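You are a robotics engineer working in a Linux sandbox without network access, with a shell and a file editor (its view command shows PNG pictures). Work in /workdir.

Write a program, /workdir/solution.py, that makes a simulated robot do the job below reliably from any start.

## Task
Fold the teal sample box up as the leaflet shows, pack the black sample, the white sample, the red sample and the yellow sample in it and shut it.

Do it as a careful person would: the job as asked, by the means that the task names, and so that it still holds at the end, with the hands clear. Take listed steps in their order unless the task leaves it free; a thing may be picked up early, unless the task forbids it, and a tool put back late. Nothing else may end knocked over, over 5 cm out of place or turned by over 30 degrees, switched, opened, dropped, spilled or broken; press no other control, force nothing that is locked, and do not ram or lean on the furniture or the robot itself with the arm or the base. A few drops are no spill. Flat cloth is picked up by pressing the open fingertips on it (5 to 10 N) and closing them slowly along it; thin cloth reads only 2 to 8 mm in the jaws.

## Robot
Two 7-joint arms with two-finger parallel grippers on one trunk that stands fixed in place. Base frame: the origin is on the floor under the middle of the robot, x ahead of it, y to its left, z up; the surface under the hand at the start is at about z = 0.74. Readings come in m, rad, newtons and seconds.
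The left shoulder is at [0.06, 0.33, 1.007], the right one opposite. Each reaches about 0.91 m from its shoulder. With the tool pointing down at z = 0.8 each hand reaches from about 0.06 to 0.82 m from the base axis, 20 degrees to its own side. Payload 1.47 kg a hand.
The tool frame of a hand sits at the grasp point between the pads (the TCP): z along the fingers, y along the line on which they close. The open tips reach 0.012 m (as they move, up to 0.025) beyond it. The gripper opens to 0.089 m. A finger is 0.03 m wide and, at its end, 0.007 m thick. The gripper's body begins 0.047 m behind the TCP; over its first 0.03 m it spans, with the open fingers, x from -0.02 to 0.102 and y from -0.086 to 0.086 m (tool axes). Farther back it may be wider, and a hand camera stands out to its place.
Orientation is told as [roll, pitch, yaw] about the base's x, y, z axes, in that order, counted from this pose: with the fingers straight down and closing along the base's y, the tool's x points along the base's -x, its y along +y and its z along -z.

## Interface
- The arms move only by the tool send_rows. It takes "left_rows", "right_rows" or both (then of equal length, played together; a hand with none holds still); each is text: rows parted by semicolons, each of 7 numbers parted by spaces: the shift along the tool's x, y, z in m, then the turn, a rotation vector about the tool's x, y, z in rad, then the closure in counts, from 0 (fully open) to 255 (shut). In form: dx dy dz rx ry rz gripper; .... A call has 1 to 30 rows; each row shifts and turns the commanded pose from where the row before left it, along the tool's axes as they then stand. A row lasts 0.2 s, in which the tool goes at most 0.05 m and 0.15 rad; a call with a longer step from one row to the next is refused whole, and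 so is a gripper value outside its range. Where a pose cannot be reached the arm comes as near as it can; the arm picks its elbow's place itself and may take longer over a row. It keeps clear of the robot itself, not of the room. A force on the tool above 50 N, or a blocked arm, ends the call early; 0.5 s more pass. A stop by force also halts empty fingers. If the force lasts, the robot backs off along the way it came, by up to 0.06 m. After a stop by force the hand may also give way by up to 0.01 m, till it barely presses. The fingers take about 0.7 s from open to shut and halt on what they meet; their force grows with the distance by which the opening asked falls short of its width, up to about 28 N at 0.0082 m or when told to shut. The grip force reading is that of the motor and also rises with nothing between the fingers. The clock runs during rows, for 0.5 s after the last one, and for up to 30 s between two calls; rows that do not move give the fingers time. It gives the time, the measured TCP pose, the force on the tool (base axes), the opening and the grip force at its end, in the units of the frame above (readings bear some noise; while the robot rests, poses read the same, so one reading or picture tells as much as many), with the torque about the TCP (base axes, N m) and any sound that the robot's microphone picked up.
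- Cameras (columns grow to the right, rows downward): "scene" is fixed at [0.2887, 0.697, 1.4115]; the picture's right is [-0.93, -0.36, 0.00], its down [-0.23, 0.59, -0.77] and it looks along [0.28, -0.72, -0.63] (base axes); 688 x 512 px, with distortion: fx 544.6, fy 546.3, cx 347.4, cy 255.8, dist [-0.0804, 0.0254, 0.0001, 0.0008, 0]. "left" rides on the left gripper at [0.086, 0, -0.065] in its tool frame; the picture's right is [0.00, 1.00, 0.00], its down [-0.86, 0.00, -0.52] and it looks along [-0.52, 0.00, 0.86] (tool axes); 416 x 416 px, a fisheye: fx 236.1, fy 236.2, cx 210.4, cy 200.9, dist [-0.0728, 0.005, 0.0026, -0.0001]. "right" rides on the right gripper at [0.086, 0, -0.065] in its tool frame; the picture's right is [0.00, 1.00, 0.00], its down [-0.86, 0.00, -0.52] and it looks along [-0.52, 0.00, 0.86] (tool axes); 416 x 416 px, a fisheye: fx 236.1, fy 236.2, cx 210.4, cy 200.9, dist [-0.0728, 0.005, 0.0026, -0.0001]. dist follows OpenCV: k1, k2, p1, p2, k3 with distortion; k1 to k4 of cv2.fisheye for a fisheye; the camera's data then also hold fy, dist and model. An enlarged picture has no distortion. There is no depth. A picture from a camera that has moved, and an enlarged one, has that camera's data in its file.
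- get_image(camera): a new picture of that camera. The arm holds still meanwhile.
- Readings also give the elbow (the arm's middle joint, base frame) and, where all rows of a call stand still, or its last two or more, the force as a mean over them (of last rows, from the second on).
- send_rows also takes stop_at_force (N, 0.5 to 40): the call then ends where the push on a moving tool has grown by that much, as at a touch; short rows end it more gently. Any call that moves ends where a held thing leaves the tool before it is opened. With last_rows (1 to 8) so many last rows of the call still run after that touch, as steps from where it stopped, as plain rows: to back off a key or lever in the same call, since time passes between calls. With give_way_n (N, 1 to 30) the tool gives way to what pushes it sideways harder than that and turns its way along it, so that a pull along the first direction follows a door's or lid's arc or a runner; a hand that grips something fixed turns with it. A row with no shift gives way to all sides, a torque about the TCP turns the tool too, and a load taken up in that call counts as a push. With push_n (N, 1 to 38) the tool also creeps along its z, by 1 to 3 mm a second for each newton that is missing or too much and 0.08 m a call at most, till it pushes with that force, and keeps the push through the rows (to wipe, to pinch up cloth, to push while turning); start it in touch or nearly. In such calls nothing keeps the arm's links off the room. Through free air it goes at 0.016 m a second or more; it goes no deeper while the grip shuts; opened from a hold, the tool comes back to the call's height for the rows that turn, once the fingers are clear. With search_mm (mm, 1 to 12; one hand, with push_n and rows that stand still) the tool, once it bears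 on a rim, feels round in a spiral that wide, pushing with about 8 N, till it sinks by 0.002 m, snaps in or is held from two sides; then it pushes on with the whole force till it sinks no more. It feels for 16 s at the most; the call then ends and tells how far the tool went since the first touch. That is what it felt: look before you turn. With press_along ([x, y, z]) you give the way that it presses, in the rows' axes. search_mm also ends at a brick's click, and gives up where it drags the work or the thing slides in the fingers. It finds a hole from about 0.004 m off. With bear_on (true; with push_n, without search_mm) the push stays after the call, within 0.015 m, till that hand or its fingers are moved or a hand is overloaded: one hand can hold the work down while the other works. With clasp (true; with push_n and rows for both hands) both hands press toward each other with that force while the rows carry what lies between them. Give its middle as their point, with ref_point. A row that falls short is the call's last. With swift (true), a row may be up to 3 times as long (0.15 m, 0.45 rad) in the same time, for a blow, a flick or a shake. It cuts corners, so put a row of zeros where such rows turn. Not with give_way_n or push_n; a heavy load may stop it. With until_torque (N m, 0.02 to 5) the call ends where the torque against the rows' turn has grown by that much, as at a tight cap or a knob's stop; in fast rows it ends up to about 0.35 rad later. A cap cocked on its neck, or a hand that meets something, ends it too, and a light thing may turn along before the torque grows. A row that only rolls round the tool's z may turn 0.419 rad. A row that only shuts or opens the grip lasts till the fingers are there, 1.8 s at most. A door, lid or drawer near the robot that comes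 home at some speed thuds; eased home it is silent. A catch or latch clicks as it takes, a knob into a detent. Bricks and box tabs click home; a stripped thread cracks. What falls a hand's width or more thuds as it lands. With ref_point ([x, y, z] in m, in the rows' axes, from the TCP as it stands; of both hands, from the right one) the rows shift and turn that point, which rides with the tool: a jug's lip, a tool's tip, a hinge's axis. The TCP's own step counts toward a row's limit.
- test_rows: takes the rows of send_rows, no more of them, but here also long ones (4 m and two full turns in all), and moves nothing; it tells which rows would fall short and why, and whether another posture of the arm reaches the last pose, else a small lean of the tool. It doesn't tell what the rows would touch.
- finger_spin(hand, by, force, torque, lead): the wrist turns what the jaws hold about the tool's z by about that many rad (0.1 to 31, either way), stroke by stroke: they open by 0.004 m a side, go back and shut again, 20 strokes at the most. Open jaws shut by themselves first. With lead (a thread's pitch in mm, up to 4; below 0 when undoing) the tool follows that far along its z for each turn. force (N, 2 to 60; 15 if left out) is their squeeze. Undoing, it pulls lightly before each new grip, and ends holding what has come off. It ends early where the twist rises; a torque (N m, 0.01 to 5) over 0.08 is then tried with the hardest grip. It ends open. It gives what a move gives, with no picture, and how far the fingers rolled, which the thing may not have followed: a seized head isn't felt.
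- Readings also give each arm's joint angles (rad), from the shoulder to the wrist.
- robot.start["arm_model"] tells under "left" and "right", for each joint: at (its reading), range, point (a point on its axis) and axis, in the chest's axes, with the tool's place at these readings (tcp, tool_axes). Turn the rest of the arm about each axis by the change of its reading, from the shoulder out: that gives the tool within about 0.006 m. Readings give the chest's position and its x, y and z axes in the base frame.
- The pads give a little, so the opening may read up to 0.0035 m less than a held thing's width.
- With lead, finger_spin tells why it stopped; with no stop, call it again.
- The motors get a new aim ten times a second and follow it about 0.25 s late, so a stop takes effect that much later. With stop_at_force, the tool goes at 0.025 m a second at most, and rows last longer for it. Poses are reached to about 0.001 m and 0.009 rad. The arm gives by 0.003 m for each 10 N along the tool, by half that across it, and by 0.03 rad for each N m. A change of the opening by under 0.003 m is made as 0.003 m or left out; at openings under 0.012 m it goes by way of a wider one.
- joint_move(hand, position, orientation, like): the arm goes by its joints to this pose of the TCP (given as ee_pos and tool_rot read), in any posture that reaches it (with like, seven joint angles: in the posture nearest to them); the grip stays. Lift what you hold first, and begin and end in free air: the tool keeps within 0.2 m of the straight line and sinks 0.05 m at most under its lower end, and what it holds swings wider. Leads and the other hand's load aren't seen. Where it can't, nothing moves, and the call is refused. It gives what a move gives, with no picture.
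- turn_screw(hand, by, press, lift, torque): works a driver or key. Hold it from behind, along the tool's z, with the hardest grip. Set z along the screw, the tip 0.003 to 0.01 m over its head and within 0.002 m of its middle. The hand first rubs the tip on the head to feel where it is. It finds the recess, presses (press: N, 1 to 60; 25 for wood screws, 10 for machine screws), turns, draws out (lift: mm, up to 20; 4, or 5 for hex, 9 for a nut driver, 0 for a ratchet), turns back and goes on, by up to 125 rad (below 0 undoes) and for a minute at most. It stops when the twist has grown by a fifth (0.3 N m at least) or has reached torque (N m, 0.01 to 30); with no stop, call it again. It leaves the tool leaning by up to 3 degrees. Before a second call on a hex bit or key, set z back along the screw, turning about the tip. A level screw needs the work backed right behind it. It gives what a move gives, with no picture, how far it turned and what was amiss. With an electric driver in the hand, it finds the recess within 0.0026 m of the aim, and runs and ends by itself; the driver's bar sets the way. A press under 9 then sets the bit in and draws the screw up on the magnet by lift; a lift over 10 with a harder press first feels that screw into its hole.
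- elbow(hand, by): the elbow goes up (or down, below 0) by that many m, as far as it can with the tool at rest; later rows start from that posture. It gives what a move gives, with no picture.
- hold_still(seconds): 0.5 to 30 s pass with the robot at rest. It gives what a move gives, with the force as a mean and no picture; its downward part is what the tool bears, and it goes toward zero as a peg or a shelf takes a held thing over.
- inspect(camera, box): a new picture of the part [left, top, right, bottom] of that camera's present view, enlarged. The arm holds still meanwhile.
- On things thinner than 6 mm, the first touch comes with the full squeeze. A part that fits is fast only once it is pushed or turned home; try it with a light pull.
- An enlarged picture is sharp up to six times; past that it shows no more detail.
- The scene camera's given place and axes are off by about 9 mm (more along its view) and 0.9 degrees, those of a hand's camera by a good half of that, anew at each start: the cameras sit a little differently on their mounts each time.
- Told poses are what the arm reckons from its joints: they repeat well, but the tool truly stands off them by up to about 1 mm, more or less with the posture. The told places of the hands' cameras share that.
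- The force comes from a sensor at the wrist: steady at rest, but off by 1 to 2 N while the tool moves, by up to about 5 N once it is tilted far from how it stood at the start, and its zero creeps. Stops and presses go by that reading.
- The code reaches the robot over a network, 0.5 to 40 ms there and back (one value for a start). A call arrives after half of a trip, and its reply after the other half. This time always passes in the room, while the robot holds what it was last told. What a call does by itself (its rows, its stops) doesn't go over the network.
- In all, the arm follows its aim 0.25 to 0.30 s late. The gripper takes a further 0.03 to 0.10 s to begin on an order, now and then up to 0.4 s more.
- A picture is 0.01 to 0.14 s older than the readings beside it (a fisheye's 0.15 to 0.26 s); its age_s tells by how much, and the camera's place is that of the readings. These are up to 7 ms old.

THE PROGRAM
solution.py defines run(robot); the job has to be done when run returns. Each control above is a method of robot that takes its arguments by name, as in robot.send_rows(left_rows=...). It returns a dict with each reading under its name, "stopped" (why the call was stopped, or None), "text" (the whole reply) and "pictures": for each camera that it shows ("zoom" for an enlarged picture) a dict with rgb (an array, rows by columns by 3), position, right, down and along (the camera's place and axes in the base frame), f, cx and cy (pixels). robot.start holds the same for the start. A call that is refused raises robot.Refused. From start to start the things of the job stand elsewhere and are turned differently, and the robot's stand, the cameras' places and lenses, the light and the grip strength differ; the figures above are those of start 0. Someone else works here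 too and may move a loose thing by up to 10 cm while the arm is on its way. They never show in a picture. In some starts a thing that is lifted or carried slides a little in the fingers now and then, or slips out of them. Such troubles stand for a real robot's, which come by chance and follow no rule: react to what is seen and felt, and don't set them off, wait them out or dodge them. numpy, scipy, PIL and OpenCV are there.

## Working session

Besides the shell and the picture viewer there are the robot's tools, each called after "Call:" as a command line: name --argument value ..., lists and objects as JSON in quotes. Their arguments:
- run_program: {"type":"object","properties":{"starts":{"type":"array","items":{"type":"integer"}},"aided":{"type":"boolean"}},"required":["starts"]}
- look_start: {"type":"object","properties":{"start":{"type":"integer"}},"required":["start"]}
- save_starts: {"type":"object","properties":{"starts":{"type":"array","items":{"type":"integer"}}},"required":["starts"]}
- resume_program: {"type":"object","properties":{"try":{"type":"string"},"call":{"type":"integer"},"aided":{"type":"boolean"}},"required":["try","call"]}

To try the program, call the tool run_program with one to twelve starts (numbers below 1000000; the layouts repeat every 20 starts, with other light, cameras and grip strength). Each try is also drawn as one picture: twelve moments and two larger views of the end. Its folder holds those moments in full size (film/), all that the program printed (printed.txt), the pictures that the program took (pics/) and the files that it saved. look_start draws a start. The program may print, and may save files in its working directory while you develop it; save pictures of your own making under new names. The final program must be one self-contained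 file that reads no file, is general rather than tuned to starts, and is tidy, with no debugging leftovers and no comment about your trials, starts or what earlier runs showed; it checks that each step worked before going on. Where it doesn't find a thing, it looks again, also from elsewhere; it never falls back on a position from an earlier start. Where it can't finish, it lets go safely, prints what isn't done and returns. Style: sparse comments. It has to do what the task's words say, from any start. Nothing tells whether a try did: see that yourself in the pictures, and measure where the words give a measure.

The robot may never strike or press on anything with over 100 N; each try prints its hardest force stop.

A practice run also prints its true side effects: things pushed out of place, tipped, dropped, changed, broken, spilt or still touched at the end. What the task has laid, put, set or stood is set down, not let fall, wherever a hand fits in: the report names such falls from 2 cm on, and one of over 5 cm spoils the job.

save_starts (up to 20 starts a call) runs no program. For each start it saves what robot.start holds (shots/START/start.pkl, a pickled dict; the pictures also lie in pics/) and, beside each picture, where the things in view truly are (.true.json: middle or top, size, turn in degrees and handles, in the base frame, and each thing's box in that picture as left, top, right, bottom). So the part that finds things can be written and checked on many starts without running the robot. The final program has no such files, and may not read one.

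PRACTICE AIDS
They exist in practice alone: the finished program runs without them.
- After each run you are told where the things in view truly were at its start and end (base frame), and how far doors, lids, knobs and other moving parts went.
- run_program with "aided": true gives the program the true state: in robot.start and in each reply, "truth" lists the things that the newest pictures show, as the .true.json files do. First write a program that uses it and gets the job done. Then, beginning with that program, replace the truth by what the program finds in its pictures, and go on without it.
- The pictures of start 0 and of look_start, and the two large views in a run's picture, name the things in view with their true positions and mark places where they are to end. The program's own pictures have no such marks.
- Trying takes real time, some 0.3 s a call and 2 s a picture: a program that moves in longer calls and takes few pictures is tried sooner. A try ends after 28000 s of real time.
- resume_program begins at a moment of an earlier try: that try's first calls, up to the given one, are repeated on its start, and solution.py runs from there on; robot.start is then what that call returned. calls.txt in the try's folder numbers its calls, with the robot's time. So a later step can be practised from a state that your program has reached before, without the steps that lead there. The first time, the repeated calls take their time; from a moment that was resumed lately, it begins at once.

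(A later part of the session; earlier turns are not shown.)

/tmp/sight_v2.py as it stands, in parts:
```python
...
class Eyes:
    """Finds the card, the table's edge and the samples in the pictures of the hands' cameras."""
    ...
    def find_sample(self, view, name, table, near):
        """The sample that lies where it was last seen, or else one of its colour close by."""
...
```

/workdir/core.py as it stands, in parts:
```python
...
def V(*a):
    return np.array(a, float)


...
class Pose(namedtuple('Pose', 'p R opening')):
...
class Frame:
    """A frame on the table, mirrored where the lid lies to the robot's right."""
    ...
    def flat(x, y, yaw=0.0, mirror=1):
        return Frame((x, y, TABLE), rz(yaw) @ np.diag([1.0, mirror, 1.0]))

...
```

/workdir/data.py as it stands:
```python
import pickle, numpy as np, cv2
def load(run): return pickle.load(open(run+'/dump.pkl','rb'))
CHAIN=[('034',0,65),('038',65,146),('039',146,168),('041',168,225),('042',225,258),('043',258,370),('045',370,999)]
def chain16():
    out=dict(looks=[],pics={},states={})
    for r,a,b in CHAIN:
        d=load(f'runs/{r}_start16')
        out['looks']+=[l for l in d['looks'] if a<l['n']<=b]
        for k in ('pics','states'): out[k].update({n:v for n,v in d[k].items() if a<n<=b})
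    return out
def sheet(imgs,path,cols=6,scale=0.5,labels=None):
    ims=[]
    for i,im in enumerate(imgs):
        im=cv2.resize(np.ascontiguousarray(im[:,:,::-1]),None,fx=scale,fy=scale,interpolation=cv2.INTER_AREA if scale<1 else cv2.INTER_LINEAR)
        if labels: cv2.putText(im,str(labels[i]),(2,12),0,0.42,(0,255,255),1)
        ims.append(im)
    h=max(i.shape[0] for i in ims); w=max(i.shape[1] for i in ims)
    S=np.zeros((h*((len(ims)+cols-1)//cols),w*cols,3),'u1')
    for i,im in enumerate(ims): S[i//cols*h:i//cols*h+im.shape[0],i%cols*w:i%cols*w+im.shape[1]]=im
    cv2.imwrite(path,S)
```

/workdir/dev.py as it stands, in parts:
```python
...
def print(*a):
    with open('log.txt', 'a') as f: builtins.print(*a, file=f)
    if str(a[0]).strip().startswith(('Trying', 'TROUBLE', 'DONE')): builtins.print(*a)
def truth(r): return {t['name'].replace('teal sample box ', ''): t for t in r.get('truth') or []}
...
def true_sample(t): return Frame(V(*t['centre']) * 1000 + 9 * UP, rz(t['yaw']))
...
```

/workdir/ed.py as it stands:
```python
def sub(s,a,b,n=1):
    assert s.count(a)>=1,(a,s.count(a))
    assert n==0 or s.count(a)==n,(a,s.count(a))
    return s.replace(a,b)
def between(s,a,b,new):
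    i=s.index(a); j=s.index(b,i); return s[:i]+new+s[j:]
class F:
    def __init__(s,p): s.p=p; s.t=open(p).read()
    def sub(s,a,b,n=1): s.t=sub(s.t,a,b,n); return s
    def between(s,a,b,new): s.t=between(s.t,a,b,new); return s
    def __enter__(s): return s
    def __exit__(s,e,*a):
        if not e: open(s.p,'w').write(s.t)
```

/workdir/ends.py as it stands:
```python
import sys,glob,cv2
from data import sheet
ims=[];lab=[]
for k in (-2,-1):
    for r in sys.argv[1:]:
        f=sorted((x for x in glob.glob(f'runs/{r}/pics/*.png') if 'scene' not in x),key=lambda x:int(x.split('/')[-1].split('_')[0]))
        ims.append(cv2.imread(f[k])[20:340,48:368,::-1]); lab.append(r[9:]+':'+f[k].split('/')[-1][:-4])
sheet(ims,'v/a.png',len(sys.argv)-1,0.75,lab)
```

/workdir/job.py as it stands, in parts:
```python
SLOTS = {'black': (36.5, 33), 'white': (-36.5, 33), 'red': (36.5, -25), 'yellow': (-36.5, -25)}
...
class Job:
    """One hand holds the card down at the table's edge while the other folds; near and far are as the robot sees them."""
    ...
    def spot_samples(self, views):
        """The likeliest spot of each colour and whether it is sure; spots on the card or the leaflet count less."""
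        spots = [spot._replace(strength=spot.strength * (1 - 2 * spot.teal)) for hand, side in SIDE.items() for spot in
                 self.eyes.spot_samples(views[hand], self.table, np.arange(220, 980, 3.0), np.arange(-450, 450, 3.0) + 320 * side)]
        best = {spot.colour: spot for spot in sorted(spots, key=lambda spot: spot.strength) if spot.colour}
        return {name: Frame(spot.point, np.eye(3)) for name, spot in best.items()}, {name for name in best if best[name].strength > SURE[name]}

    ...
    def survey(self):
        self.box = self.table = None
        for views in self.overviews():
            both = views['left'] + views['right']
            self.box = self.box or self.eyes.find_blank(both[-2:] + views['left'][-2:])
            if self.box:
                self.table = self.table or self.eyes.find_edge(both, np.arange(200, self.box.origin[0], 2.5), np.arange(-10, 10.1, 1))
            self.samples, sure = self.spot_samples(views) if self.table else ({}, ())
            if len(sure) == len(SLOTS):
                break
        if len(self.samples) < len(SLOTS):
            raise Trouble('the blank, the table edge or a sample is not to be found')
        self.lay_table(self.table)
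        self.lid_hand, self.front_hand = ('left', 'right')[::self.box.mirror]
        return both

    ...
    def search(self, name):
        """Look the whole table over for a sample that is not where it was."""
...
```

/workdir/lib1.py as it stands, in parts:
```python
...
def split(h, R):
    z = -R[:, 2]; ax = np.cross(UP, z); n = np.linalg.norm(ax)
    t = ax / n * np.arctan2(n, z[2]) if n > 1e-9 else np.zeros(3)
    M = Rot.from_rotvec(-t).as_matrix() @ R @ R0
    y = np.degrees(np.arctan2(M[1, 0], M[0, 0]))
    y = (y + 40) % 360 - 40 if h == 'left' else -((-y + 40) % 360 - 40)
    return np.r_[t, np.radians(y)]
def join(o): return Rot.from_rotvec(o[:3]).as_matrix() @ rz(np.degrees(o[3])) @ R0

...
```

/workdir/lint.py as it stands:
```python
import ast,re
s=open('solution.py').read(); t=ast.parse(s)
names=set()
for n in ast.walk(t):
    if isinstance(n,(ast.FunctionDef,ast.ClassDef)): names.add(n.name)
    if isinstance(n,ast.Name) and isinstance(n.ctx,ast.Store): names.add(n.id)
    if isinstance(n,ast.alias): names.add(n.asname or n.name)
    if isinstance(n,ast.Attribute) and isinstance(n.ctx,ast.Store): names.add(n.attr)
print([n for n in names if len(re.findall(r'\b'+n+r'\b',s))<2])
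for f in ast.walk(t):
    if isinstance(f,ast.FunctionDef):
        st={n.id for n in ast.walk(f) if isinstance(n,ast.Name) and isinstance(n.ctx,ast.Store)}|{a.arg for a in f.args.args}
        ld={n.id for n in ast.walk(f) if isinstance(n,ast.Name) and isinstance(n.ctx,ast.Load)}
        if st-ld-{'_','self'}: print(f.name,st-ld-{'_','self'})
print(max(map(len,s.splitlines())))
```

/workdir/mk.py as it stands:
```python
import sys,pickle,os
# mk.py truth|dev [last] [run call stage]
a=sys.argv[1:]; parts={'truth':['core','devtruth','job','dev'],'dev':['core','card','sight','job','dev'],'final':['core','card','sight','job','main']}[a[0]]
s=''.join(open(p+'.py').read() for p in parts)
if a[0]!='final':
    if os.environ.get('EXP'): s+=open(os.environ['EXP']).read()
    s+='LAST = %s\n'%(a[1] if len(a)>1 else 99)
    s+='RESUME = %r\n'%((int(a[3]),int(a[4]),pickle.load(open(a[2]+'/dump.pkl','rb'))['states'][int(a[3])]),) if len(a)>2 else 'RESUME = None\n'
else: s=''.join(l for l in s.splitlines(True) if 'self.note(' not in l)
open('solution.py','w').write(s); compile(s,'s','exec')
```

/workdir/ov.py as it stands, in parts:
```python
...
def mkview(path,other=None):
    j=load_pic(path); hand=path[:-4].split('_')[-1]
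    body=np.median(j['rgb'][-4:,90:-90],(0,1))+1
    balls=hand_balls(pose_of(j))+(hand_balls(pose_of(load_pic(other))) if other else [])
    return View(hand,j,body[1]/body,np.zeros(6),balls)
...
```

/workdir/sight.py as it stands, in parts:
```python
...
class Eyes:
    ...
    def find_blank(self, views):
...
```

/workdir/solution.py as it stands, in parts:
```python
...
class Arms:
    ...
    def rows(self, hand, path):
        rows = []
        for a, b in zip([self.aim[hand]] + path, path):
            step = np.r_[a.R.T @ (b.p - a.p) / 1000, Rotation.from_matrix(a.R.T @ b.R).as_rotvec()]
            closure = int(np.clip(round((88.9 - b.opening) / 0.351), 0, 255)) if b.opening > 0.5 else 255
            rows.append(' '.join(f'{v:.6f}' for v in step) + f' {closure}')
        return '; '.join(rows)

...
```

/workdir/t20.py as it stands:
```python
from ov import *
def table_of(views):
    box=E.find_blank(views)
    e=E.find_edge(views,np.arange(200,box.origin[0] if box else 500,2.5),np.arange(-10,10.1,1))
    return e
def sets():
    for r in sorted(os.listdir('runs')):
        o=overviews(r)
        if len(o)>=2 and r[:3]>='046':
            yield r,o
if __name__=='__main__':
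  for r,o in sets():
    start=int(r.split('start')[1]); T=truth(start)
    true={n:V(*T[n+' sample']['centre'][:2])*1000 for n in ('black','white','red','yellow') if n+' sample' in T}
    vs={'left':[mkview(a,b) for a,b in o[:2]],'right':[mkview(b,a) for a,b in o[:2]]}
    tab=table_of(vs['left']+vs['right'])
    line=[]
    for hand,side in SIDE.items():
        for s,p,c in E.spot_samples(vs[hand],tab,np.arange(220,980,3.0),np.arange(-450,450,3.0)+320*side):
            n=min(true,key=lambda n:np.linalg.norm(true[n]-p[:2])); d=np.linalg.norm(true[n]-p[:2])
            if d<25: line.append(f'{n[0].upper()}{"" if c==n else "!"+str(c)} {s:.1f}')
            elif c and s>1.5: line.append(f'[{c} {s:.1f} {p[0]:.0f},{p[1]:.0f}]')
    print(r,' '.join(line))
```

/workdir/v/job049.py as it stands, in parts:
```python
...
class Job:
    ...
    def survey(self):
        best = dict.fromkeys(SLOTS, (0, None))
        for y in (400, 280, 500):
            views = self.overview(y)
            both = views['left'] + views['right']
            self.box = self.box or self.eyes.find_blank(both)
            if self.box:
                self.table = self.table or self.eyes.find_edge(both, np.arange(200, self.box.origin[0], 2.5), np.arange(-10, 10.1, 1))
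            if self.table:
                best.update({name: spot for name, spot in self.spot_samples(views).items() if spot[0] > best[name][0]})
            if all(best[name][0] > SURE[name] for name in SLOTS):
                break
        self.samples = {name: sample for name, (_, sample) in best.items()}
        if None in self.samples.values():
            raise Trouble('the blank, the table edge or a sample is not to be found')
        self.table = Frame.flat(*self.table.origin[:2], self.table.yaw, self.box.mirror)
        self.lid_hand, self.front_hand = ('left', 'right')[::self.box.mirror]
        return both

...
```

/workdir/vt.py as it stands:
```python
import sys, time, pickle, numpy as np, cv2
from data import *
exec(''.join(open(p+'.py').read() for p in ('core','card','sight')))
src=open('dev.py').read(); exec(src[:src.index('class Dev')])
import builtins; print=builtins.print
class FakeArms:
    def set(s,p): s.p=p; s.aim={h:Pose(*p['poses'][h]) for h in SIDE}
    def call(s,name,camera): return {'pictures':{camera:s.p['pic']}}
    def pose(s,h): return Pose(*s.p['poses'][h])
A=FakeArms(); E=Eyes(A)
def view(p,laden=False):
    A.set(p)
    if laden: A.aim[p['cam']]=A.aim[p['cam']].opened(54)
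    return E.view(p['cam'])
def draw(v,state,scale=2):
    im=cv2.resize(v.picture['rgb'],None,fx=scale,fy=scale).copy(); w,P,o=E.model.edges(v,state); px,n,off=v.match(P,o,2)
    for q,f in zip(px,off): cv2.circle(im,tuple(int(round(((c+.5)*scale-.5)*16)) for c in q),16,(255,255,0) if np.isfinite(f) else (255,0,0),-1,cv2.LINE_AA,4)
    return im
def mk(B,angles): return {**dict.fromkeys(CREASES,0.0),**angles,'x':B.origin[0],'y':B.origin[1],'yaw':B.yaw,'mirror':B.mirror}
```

```bash
cd /workdir && python3 - <<'E'
from ed import *
with F('job.py') as f:
    f.sub("find_blank(both[-2:] + views['left'][-2:])","find_blank(both)")
E
sed -n 43,53p dev.py; echo; cat t18.py | head -40; cat > t24.py <<'E'
from t20 import *
from multiprocessing import Pool
exec(open('job.py').read())
def one(ro):
    cv2.setNumThreads(1)
    r,o=ro; start=int(r.split('start')[1]); T=truth(start)
    true={n:V(*T[n+' sample']['centre'][:2])*1000 for n in ('black','white','red','yellow') if n+' sample' in T}
    vs={'left':[mkview(a,b) for a,b in o[:2]],'right':[mkview(b,a) for a,b in o[:2]]}
    J=Job.__new__(Job); J.eyes=E; J.table=table_of(vs['left']+vs['right'])
    t=time.process_time(); S,sure=J.spot_samples(vs)
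    return r,{n:int(np.linalg.norm(S[n].origin[:2]-true[n])) if n in S and n in true else None for n in SLOTS},len(sure),round(time.process_time()-t,1)
if __name__=='__main__':
    with Pool(2) as p:
        for x in p.map(one,list(sets())): print(*x)
E
time python3 t24.py
```

```text
    def set_up(s):
        Job.set_up(s); print('  edge %.1f %.2f station %d' % (s.table.origin[0], s.table.yaw, s.station), {h[0]: np.round(m, 1).tolist() for h, m in s.eyes.mount.items()})
    def survey(s):
        v = Job.survey(s); T = {}
        for p in PICS.values(): T.update(truth(p))
        print('  edge %.1f %.2f' % (s.table.origin[0], s.table.yaw), {k[0]: int(np.linalg.norm(f.origin - true_sample(T[k + ' sample']).origin)) for k, f in s.samples.items() if k + ' sample' in T}); return v
    def reach_for(s, name):
        old = s.samples[name]; n0 = N[0]; h = Job.reach_for(s, name); t = truth(s.arms.now).get(name + ' sample'); f = s.samples[name]
        if t: print('  %d (%d calls) moved %.0f e' % (N[0], N[0] - n0, np.linalg.norm(old.origin - f.origin)), np.round(f.origin - true_sample(t).origin, 1), round(wrap(f.yaw - t['yaw'], 180)), np.round(s.eyes.last[0], 1))
        return h
    def stow(s, hand, name):

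from vt import *
import glob
from multiprocessing import Pool
def one(r):
    try: P=load(r)['pics']
    except Exception: return
    ns=sorted(P)[:4]
    if not ns or ns[0]>12 or len(ns)<4: return
    T={}
    for p in P.values():
        for k,t in truth(p).items(): T.setdefault(k,t)
    o=r[5:]
    for wb in (0,1):
        E.gains={} if wb else {h:1/GREY for h in SIDE}
        vs=[view(P[n]) for n in ns]; B=E.find_blank(vs); Tb=B and E.find_edge(vs,np.arange(200,B.origin[0],2.5),np.arange(-10,10.1,1))
        o+=' | %s'%(Tb and '%d %d'%(Tb.origin[0],Tb.yaw))
        if not Tb: continue
        spots=[s for h,sd in SIDE.items() for s in E.spot_samples([v for v in vs if v.hand==h],Tb,np.arange(220,980,3.0),np.arange(-450,450,3.0)+320*sd)]
        for k in ('black','white','red','yellow'):
            t=true_sample(T[k+' sample']).origin; good=[s[0] for s in spots if s[2]==k and np.linalg.norm(s[1]-t)<25]; bad=[s[0] for s in spots if s[2]==k and np.linalg.norm(s[1]-t)>=25]
            o+=' %s%.1f/%.1f'%(k[0],max(good+[0]),max(bad+[0]))
    return o
with Pool(2) as Q:
    for o in Q.map(one,sorted(glob.glob('runs/04[6-9]*')+glob.glob('runs/050*')+glob.glob('runs/05[89]*')+glob.glob('runs/060*')),1):
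        if o: print(o)
046_start26 {'black': 9, 'white': 9, 'red': 13, 'yellow': 15} 4 4.0
046_start32 {'black': 7, 'white': 9, 'red': 7, 'yellow': 5} 4 4.0
046_start38 {'black': 9, 'white': 9, 'red': 9, 'yellow': 7} 4 3.9
047_start21 {'black': 6, 'white': 6, 'red': 6, 'yellow': 6} 4 3.7
047_start23 {'black': 2, 'white': 3, 'red': 8, 'yellow': 7} 4 3.9
047_start28 {'black': 6, 'white': 4, 'red': 8, 'yellow': 7} 4 3.9
047_start29 {'black': 8, 'white': 9, 'red': 10, 'yellow': 11} 4 3.9
047_start30 {'black': 15, 'white': 10, 'red': 6, 'yellow': 5} 4 3.7
047_start35 {'black': 10, 'white': 7, 'red': 3, 'yellow': 1} 4 3.6
047_start46 {'black': 4, 'white': 3, 'red': 10, 'yellow': 8} 4 3.6
047_start58 {'black': 9, 'white': 7, 'red': 3, 'yellow': 4} 4 3.8
048_start30 {'black': 15, 'white': 10, 'red': 6, 'yellow': 5} 4 3.8
049_start30 {'black': 15, 'white': 10, 'red': 6, 'yellow': 5} 4 3.7
050_start29 {'black': 8, 'white': 9, 'red': 10, 'yellow': 9} 4 3.7
050_start32 {'black': 7, 'white': 9, 'red': 7, 'yellow': 5} 4 3.9
057_start57 {'black': 6, 'white': 7, 'red': 8, 'yellow': 7} 4 3.9
058_start57 {'black': 6, 'white': 7, 'red': 10, 'yellow': 7} 4 3.8
059_start48 {'black': 8, 'white': 7, 'red': 9, 'yellow': 7} 4 3.8
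059_start78 {'black': 8, 'white': 5, 'red': 3, 'yellow': 7} 4 3.8
060_start63 {'black': 8, 'white': 8, 'red': 7, 'yellow': 6} 4 4.0
060_start66 {'black': 6, 'white': 3, 'red': 6, 'yellow': 7} 4 3.9
060_start71 {'black': 9, 'white': 6, 'red': 1, 'yellow': 1} 4 3.9
060_start72 {'black': 14, 'white': 8, 'red': 10, 'yellow': 9} 4 4.0
066_start71 {'black': 9, 'white': 6, 'red': 1, 'yellow': 1} 4 4.0
066_start92 {'black': 3, 'white': 1, 'red': 2, 'yellow': 2} 4 4.1
067_start200 {'black': 9, 'white': 5, 'red': 7, 'yellow': 6} 4 4.1
067_start201 {'black': 3, 'white': 6, 'red': 8, 'yellow': 8} 4 4.0
067_start202 {'black': 10, 'white': 7, 'red': 5, 'yellow': 9} 4 4.2
067_start204 {'black': 6, 'white': 2, 'red': 8, 'yellow': 8} 4 4.0
real	1m13.264s
user	2m11.221s
sys	0m0.206s
```

```bash
cd /workdir && cat > t25.py <<'E'
from vt import *
import glob
from multiprocessing import Pool
old={}; exec(''.join(open(p).read() for p in ('core.py','card.py','/tmp/sight_v2.py')),old)
old['Eyes'].note=lambda s,*a:None; EO=old['Eyes'](A); Eyes.note=lambda s,*a:None
def one(r):
    cv2.setNumThreads(1)
    try: P=load(r)['pics']
    except Exception: return
    E.gains={}; out=[]; tab=Frame.flat(200,0)
    for n in sorted(P):
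        p=P[n]; v=view(p) if n<15 else None
        pose=Pose(*p['poses'][p['cam']])
        for k in ('black','white','red','yellow'):
            t=truth(p).get(k+' sample')
            if not t or pose.opening<80: continue
            s=true_sample(t)
            if np.linalg.norm((s.origin-pose.p)[:2])<90 and 30<pose.p[2]-s.origin[2]<220 and s.origin[2]>765:
                v=view(p); res=[]
                for off in (V(8,-5,0),V(60,-60,0)):
                    for e in (EO,E):
                        f=e.find_sample(v,k,tab,s.origin+off); res.append('-' if f is None else 'o' if np.linalg.norm((f.origin-s.origin)[:2])<6 else 'X')
                out.append(k[0]+''.join(res))
    return r[5:]+' '+' '.join(out) if out else None
with Pool(2) as Q:
    for o in Q.map(one,sorted(glob.glob('runs/04[7-9]*')+glob.glob('runs/05*')+glob.glob('runs/06[0-6]*')),1):
        if o: print(o)
E
time python3 t25.py
```

```text
047_start21 boooo boooo woooo woooo roooo yXXXX roooo yoooo yoooo
047_start23 b---- boooo woooo booXX woooo woooo roooo yoooo roooo yoooo yoooo
047_start28 boooo boooo
047_start35 b---- bXXXX wXXXX bXXXX wXXXX woooo roo-- roooo yoo-- yoooo
047_start58 bXXXX w---- b---- wXXXX boooo woooo wXXXX wXX-- roooo r--oo yoooo yoooo
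049_start30 boooo bXXXX wXXXX w--XX roooo roooo yoooo yoooo
050_start29 bXXXX bXXXX bXXXX bXXXX wXXXX wXX-- rXX-- r---- yXX-- y----
056_start32 boooo wXXXX boooo wXXXX woooo rXXXX roooo yXXXX yoooo
059_start48 bXX-- bXXXX bXXXX wXXXX wXXXX roooo roooo yoooo yoooo
059_start78 bXXXX woooo boooo woo-- woooo wXXXX roooo roooo yoooo yoooo
060_start63 bXXXX bXXXX wXXXX wXXXX roooo roooo yoooo yoooo
060_start66 b---- boooo wooXX boooo woooo woooo rXXXX rXXXX yoooo yXXXX
060_start72 bXXXX wXXXX bXXXX wXXXX wXX-- rXXXX rXXXX yXX-- yXXXX
066_start71 bXXXX boooo wXXXX woooo roooo roooo yoo-- yoooo
066_start92 boooo boooo woooo woo-- roooo roooo yoo-- yoooo
real	1m57.211s
user	3m23.456s
sys	0m23.605s
```

```bash
cd /workdir && python3 mk.py final && python3 lint.py && cp solution.py final_v3.py
```

```text
['run']
151
```

Call:
run_program --starts '[222,205,209,212]'

```text
start 222: the program ran to its end; ended at 1217 s after 613 calls; force stops 0; side effects: none; picture: runs/068_start222/film.png
truly, at the start (base frame, m): teal sample box middle [0.505, -0.062, 0.741], turned -9.0 degrees; black sample middle [0.507, 0.409, 0.761], turned -118.0 degrees; teal sample box inside top [0.505, -0.06, 0.743], turned -9.0 degrees; white sample middle [0.592, 0.364, 0.761], turned -118.0 degrees; red sample middle [0.615, -0.298, 0.761], turned -103.0 degrees; yellow sample middle [0.709, -0.319, 0.761], turned -103.0 degrees; teal sample box inner wall middle [0.482, -0.215, 0.741], turned to 0.0 degrees (shut 90.0, open 0.0); teal sample box wall top middle [0.486, -0.188, 0.741], turned to -0.0 degrees (shut 90.0, open 0.0); teal sample box front wall middle [0.49, -0.161, 0.741], turned to -0.0 degrees (shut 90.0, open 0.0); teal sample box right front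 ear middle [0.599, -0.179, 0.741], turned to -0.0 degrees (shut 90.0, open 0.0); parts board middle [0.662, -0.309, 0.746], turned -103.0 degrees; teal sample box left lid wing middle [0.435, 0.15, 0.741], turned to 0.0 degrees (shut 90.0, open 0.0); teal sample box left front ear middle [0.38, -0.146, 0.741], turned to -0.0 degrees (shut 90.0, open 0.0); teal sample box lid middle [0.534, 0.133, 0.741], turned to 0.0 degrees (shut 90.0, open 0.0); teal sample box left back ear middle [0.41, 0.054, 0.741], turned to 0.0 degrees (shut 90.0, open 0.0); teal sample box lid flap middle [0.547, 0.223, 0.741], turned to 0.0 degrees (shut 90.0, open 0.0)
truly, at the end (base frame, m): teal sample box middle [0.464, -0.061, 0.741], turned -2.0 degrees; black sample middle [0.501, -0.034, 0.752], turned -2.0 degrees; teal sample box inside top [0.464, -0.06, 0.743], turned -2.0 degrees; white sample middle [0.427, -0.028, 0.752], turned -2.0 degrees; parts board middle [0.549, 0.386, 0.746], turned -118.0 degrees; teal sample box wall top middle [0.462, -0.135, 0.79], turned to 88.3 degrees (shut 90.0, open 0.0); teal sample box front wall middle [0.462, -0.138, 0.766], turned to 89.4 degrees (shut 90.0, open 0.0); teal sample box lid flap middle [0.462, -0.127, 0.772], turned to 87.5 degrees (shut 90.0, open 0.0); teal sample box inner wall middle [0.462, -0.131, 0.766], turned to 90.9 degrees (shut 90.0, open 0.0); parts board middle [0.662, -0.309, 0.746], turned -103.0 degrees; teal sample box lid middle [0.464, -0.054, 0.79], turned to 91.9 degrees (shut 90.0, open 0.0); teal sample box left lid wing middle [0.383, -0.055, 0.772], turned to 93.9 degrees (shut 90.0, open 0.0); teal sample box left side middle [0.377, -0.059, 0.766], turned to 89.4 degrees (shut 90.0, open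 0.0); teal sample box right lid wing middle [0.544, -0.06, 0.772], turned to 96.7 degrees (shut 90.0, open 0.0); teal sample box right side middle [0.551, -0.064, 0.766], turned to 89.1 degrees (shut 90.0, open 0.0)
truly, parts that move: teal sample box inner wall turns from 90 (shut) to 0 (open) degrees: 0 at the start, 0 to 109.1 on the way, 90.9 at the end; teal sample box wall top turns from 90 (shut) to 0 (open) degrees: -0 at the start, -0 to 97.5 on the way, 88.3 at the end; teal sample box front wall turns from 90 (shut) to 0 (open) degrees: -0 at the start, -0 to 90.7 on the way, 89.4 at the end; teal sample box right front ear turns from 90 (shut) to 0 (open) degrees: -0 at the start, -35.4 to 154.3 on the way, 89.6 at the end; teal sample box left lid wing turns from 90 (shut) to 0 (open) degrees: 0 at the start, 0 to 157 on the way, 93.9 at the end; teal sample box left front ear turns from 90 (shut) to 0 (open) degrees: -0 at the start, -40.4 to 156.1 on the way, 89.6 at the end; teal sample box lid turns from 90 (shut) to 0 (open) degrees: 0 at the start, 0 to 91.9 on the way, 91.9 at the end; teal sample box left back ear turns from 90 (shut) to 0 (open) degrees: 0 at the start, -40.4 to 155.6 on the way, 89.4 at the end
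The box is folded, packed and shut.

start 205: the program ran to its end; ended at 1103 s after 526 calls; force stops 0; side effects: none; picture: runs/068_start205/film.png
truly, at the start (base frame, m): teal sample box middle [0.648, 0.006, 0.741], turned -2.0 degrees; black sample middle [0.654, 0.484, 0.761], turned 139.0 degrees; teal sample box inside top [0.648, 0.008, 0.743], turned -2.0 degrees; white sample middle [0.592, 0.411, 0.761], turned 139.0 degrees; red sample middle [0.512, -0.34, 0.761], turned -120.0 degrees; yellow sample middle [0.596, -0.388, 0.761], turned -120.0 degrees; parts board middle [0.554, -0.364, 0.746], turned -120.0 degrees; teal sample box left front ear middle [0.535, -0.093, 0.741], turned to -0.0 degrees (shut 90.0, open 0.0); teal sample box inner wall middle [0.644, -0.149, 0.741], turned to 0.0 degrees (shut 90.0, open 0.0); teal sample box wall top middle [0.645, -0.122, 0.741], turned to -0.0 degrees (shut 90.0, open 0.0); teal sample box front wall middle [0.645, -0.095, 0.741], turned to -0.0 degrees (shut 90.0, open 0.0); teal sample box left side middle [0.538, 0.009, 0.741], turned to 0.0 degrees (shut 90.0, open 0.0); teal sample box right front ear middle [0.756, -0.1, 0.741], turned to -0.0 degrees (shut 90.0, open 0.0); teal sample box left lid wing middle [0.554, 0.208, 0.741], turned to 0.0 degrees (shut 90.0, open 0.0); teal sample box left back ear middle [0.541, 0.109, 0.741], turned to 0.0 degrees (shut 90.0, open 0.0); teal sample box right side middle [0.759, 0.003, 0.741], turned to 0.0 degrees (shut 90.0, open 0.0)
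truly, at the end (base frame, m): teal sample box middle [0.519, -0.05, 0.741], turned 1.0 degrees; black sample middle [0.554, -0.018, 0.752], turned 1.0 degrees; teal sample box inside top [0.519, -0.049, 0.743], turned 1.0 degrees; white sample middle [0.481, -0.019, 0.752], turned 1.0 degrees; parts board middle [0.554, -0.364, 0.746], turned -120.0 degrees; parts board middle [0.623, 0.447, 0.746], turned 140.0 degrees; teal sample box wall top middle [0.521, -0.124, 0.79], turned to 84.8 degrees (shut 90.0, open 0.0); teal sample box front wall middle [0.521, -0.127, 0.766], turned to 89.4 degrees (shut 90.0, open 0.0); teal sample box inner wall middle [0.52, -0.12, 0.766], turned to 94.3 degrees (shut 90.0, open 0.0); teal sample box lid flap middle [0.52, -0.116, 0.77], turned to 86.9 degrees (shut 90.0, open 0.0); teal sample box left side middle [0.433, -0.052, 0.766], turned to 89.4 degrees (shut 90.0, open 0.0); teal sample box left lid wing middle [0.438, -0.047, 0.771], turned to 93.1 degrees (shut 90.0, open 0.0); teal sample box lid middle [0.519, -0.043, 0.789], turned to 92.6 degrees (shut 90.0, open 0.0)
truly, parts that move: teal sample box left front ear turns from 90 (shut) to 0 (open) degrees: -0 at the start, -28.6 to 155.4 on the way, 89.6 at the end; teal sample box inner wall turns from 90 (shut) to 0 (open) degrees: 0 at the start, 0 to 109.2 on the way, 94.3 at the end; teal sample box wall top turns from 90 (shut) to 0 (open) degrees: -0 at the start, -0 to 97.6 on the way, 84.8 at the end; teal sample box front wall turns from 90 (shut) to 0 (open) degrees: -0 at the start, -0 to 90.8 on the way, 89.4 at the end; teal sample box left side turns from 90 (shut) to 0 (open) degrees: 0 at the start, 0 to 146.8 on the way, 89.4 at the end; teal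 sample box right front ear turns from 90 (shut) to 0 (open) degrees: -0 at the start, -46 to 155.6 on the way, 89.6 at the end; teal sample box left lid wing turns from 90 (shut) to 0 (open) degrees: 0 at the start, 0 to 157.2 on the way, 93.1 at the end; teal sample box left back ear turns from 90 (shut) to 0 (open) degrees: 0 at the start, -28.6 to 155 on the way, 89.4 at the end
The box is folded, packed and shut.

start 209: the program ran to its end; ended at 1170 s after 564 calls; force stops 0; side effects: none; picture: runs/068_start209/film.png
truly, at the start (base frame, m): teal sample box middle [0.616, 0.076, 0.741], turned 138.0 degrees; black sample middle [0.57, 0.374, 0.761], turned -38.0 degrees; teal sample box inside top [0.615, 0.075, 0.743], turned 138.0 degrees; white sample middle [0.629, 0.45, 0.761], turned -38.0 degrees; red sample middle [0.507, -0.409, 0.761], turned -58.0 degrees; yellow sample middle [0.589, -0.358, 0.761], turned -58.0 degrees; teal sample box lid flap middle [0.424, -0.138, 0.741], turned to 0.0 degrees (shut 90.0, open 0.0); teal sample box lid middle [0.485, -0.07, 0.741], turned to 0.0 degrees (shut 90.0, open 0.0); teal sample box left lid wing middle [0.558, -0.139, 0.741], turned to 0.0 degrees (shut 90.0, open 0.0); teal sample box right lid wing middle [0.408, -0.006, 0.741], turned to 0.0 degrees (shut 90.0, open 0.0); teal sample box back wall middle [0.549, 0.001, 0.741], turned to -0.0 degrees (shut 90.0, open 0.0); teal sample box left back ear middle [0.631, -0.072, 0.741], turned to 0.0 degrees (shut 90.0, open 0.0); teal sample box right back ear middle [0.467, 0.075, 0.741], turned to 0.0 degrees (shut 90.0, open 0.0); teal sample box right side middle [0.534, 0.15, 0.741], turned to 0.0 degrees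 (shut 90.0, open 0.0); teal sample box right front ear middle [0.602, 0.226, 0.741], turned to -0.0 degrees (shut 90.0, open 0.0); teal sample box left side middle [0.698, 0.002, 0.741], turned to 0.0 degrees (shut 90.0, open 0.0)
truly, at the end (base frame, m): teal sample box middle [0.517, 0.063, 0.741], turned -180.0 degrees; parts board middle [0.548, -0.384, 0.746], turned -58.0 degrees; parts board middle [0.599, 0.412, 0.746], turned -38.0 degrees; teal sample box wall top middle [0.517, 0.136, 0.79], turned to 87.6 degrees (shut 90.0, open 0.0); teal sample box front wall middle [0.517, 0.14, 0.766], turned to 89.4 degrees (shut 90.0, open 0.0); teal sample box lid flap middle [0.517, 0.128, 0.772], turned to 87.5 degrees (shut 90.0, open 0.0); teal sample box lid middle [0.517, 0.056, 0.79], turned to 92.0 degrees (shut 90.0, open 0.0); teal sample box right lid wing middle [0.436, 0.059, 0.772], turned to 93.4 degrees (shut 90.0, open 0.0); teal sample box right side middle [0.43, 0.063, 0.766], turned to 89.3 degrees (shut 90.0, open 0.0); teal sample box left side middle [0.603, 0.063, 0.766], turned to 90.0 degrees (shut 90.0, open 0.0)
truly, parts that move: teal sample box lid flap turns from 90 (shut) to 0 (open) degrees: 0 at the start, 0 to 106.7 on the way, 87.5 at the end; teal sample box lid turns from 90 (shut) to 0 (open) degrees: 0 at the start, 0 to 92 on the way, 92 at the end; teal sample box left lid wing turns from 90 (shut) to 0 (open) degrees: 0 at the start, 0 to 162.5 on the way, 95.5 at the end; teal sample box right lid wing turns from 90 (shut) to 0 (open) degrees: 0 at the start, 0 to 158.4 on the way, 93.4 at the end; teal sample box back wall turns from 90 (shut) to 0 (open) degrees: -0 at the start, -0.1 to 90.5 on the way, 87.3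 at the end; teal sample box left back ear turns from 90 (shut) to 0 (open) degrees: 0 at the start, -46.1 to 158.7 on the way, 89.4 at the end; teal sample box right back ear turns from 90 (shut) to 0 (open) degrees: 0 at the start, -32.2 to 158.2 on the way, 89.4 at the end; teal sample box right side turns from 90 (shut) to 0 (open) degrees: 0 at the start, 0 to 147.6 on the way, 89.3 at the end
Trying packing the black sample again: a sample slipped out of the fingers.
The box is folded, packed and shut.

start 212: the program ran to its end; ended at 1437 s after 766 calls; force stops 0; side effects: none; picture: runs/068_start212/film.png
truly, at the start (base frame, m): teal sample box middle [0.43, -0.089, 0.741], turned 3.0 degrees; black sample middle [0.583, 0.238, 0.761], turned -8.0 degrees; teal sample box inside top [0.43, -0.088, 0.743], turned 3.0 degrees; white sample middle [0.596, 0.333, 0.761], turned -8.0 degrees; red sample middle [0.492, -0.441, 0.761], turned 83.0 degrees; yellow sample middle [0.397, -0.429, 0.761], turned 83.0 degrees; teal sample box lid middle [0.418, 0.107, 0.741], turned to 0.0 degrees (shut 90.0, open 0.0); teal sample box back wall middle [0.424, 0.011, 0.741], turned to -0.0 degrees (shut 90.0, open 0.0); teal sample box right lid wing middle [0.518, 0.116, 0.741], turned to 0.0 degrees (shut 90.0, open 0.0); teal sample box right back ear middle [0.534, 0.017, 0.741], turned to 0.0 degrees (shut 90.0, open 0.0); teal sample box lid flap middle [0.413, 0.197, 0.741], turned to 0.0 degrees (shut 90.0, open 0.0); teal sample box left lid wing middle [0.318, 0.104, 0.741], turned to 0.0 degrees (shut 90.0, open 0.0); teal sample box left back ear middle [0.314, 0.004, 0.741], turned to 0.0 degrees (shut 90.0, open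 0.0); teal sample box right side middle [0.541, -0.083, 0.741], turned to 0.0 degrees (shut 90.0, open 0.0); teal sample box left side middle [0.32, -0.096, 0.741], turned to 0.0 degrees (shut 90.0, open 0.0); parts board middle [0.59, 0.286, 0.746], turned -8.0 degrees
truly, at the end (base frame, m): teal sample box middle [0.367, -0.065, 0.741], turned -1.0 degrees; black sample middle [0.403, -0.035, 0.752], turned 180.0 degrees; teal sample box inside top [0.367, -0.064, 0.743], turned -1.0 degrees; white sample middle [0.331, -0.035, 0.752], turned 179.0 degrees; parts board middle [0.445, -0.437, 0.746], turned 83.0 degrees; teal sample box wall top middle [0.366, -0.139, 0.79], turned to 86.6 degrees (shut 90.0, open 0.0); teal sample box front wall middle [0.366, -0.142, 0.766], turned to 89.4 degrees (shut 90.0, open 0.0); teal sample box lid flap middle [0.366, -0.131, 0.771], turned to 88.5 degrees (shut 90.0, open 0.0); teal sample box inner wall middle [0.366, -0.135, 0.766], turned to 92.6 degrees (shut 90.0, open 0.0); teal sample box lid middle [0.367, -0.059, 0.79], turned to 91.2 degrees (shut 90.0, open 0.0); teal sample box left lid wing middle [0.286, -0.061, 0.772], turned to 94.1 degrees (shut 90.0, open 0.0); teal sample box left side middle [0.28, -0.065, 0.766], turned to 89.1 degrees (shut 90.0, open 0.0); parts board middle [0.59, 0.286, 0.746], turned -8.0 degrees; teal sample box right lid wing middle [0.447, -0.063, 0.772], turned to 96.6 degrees (shut 90.0, open 0.0); teal sample box right side middle [0.453, -0.066, 0.766], turned to 89.9 degrees (shut 90.0, open 0.0)
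truly, parts that move: teal sample box lid turns from 90 (shut) to 0 (open) degrees: 0 at the start, 0 to 91.2 on the way, 91.2 at the end; teal sample box back wall turns from 90 (shut) to 0 (open) degrees: -0 at the start, -0 to 90.5 on the way, 88.2 at the end; teal sample box right lid wing turns from 90 (shut) to 0 (open) degrees: 0 at the start, 0 to 161.5 on the way, 96.6 at the end; teal sample box right back ear turns from 90 (shut) to 0 (open) degrees: 0 at the start, -55 to 155.3 on the way, 89.5 at the end; teal sample box lid flap turns from 90 (shut) to 0 (open) degrees: 0 at the start, 0 to 109.3 on the way, 88.5 at the end; teal sample box left lid wing turns from 90 (shut) to 0 (open) degrees: 0 at the start, -0.1 to 157.4 on the way, 94.1 at the end; teal sample box left back ear turns from 90 (shut) to 0 (open) degrees: 0 at the start, -29.6 to 155.7 on the way, 89.4 at the end; teal sample box right side turns from 90 (shut) to 0 (open) degrees: 0 at the start, 0 to 153.5 on the way, 89.9 at the end
The box is folded, packed and shut.
```

```bash
cd /workdir && python3 ends.py 068_start222 068_start205 068_start209 068_start212
```

```text
(no output)
```

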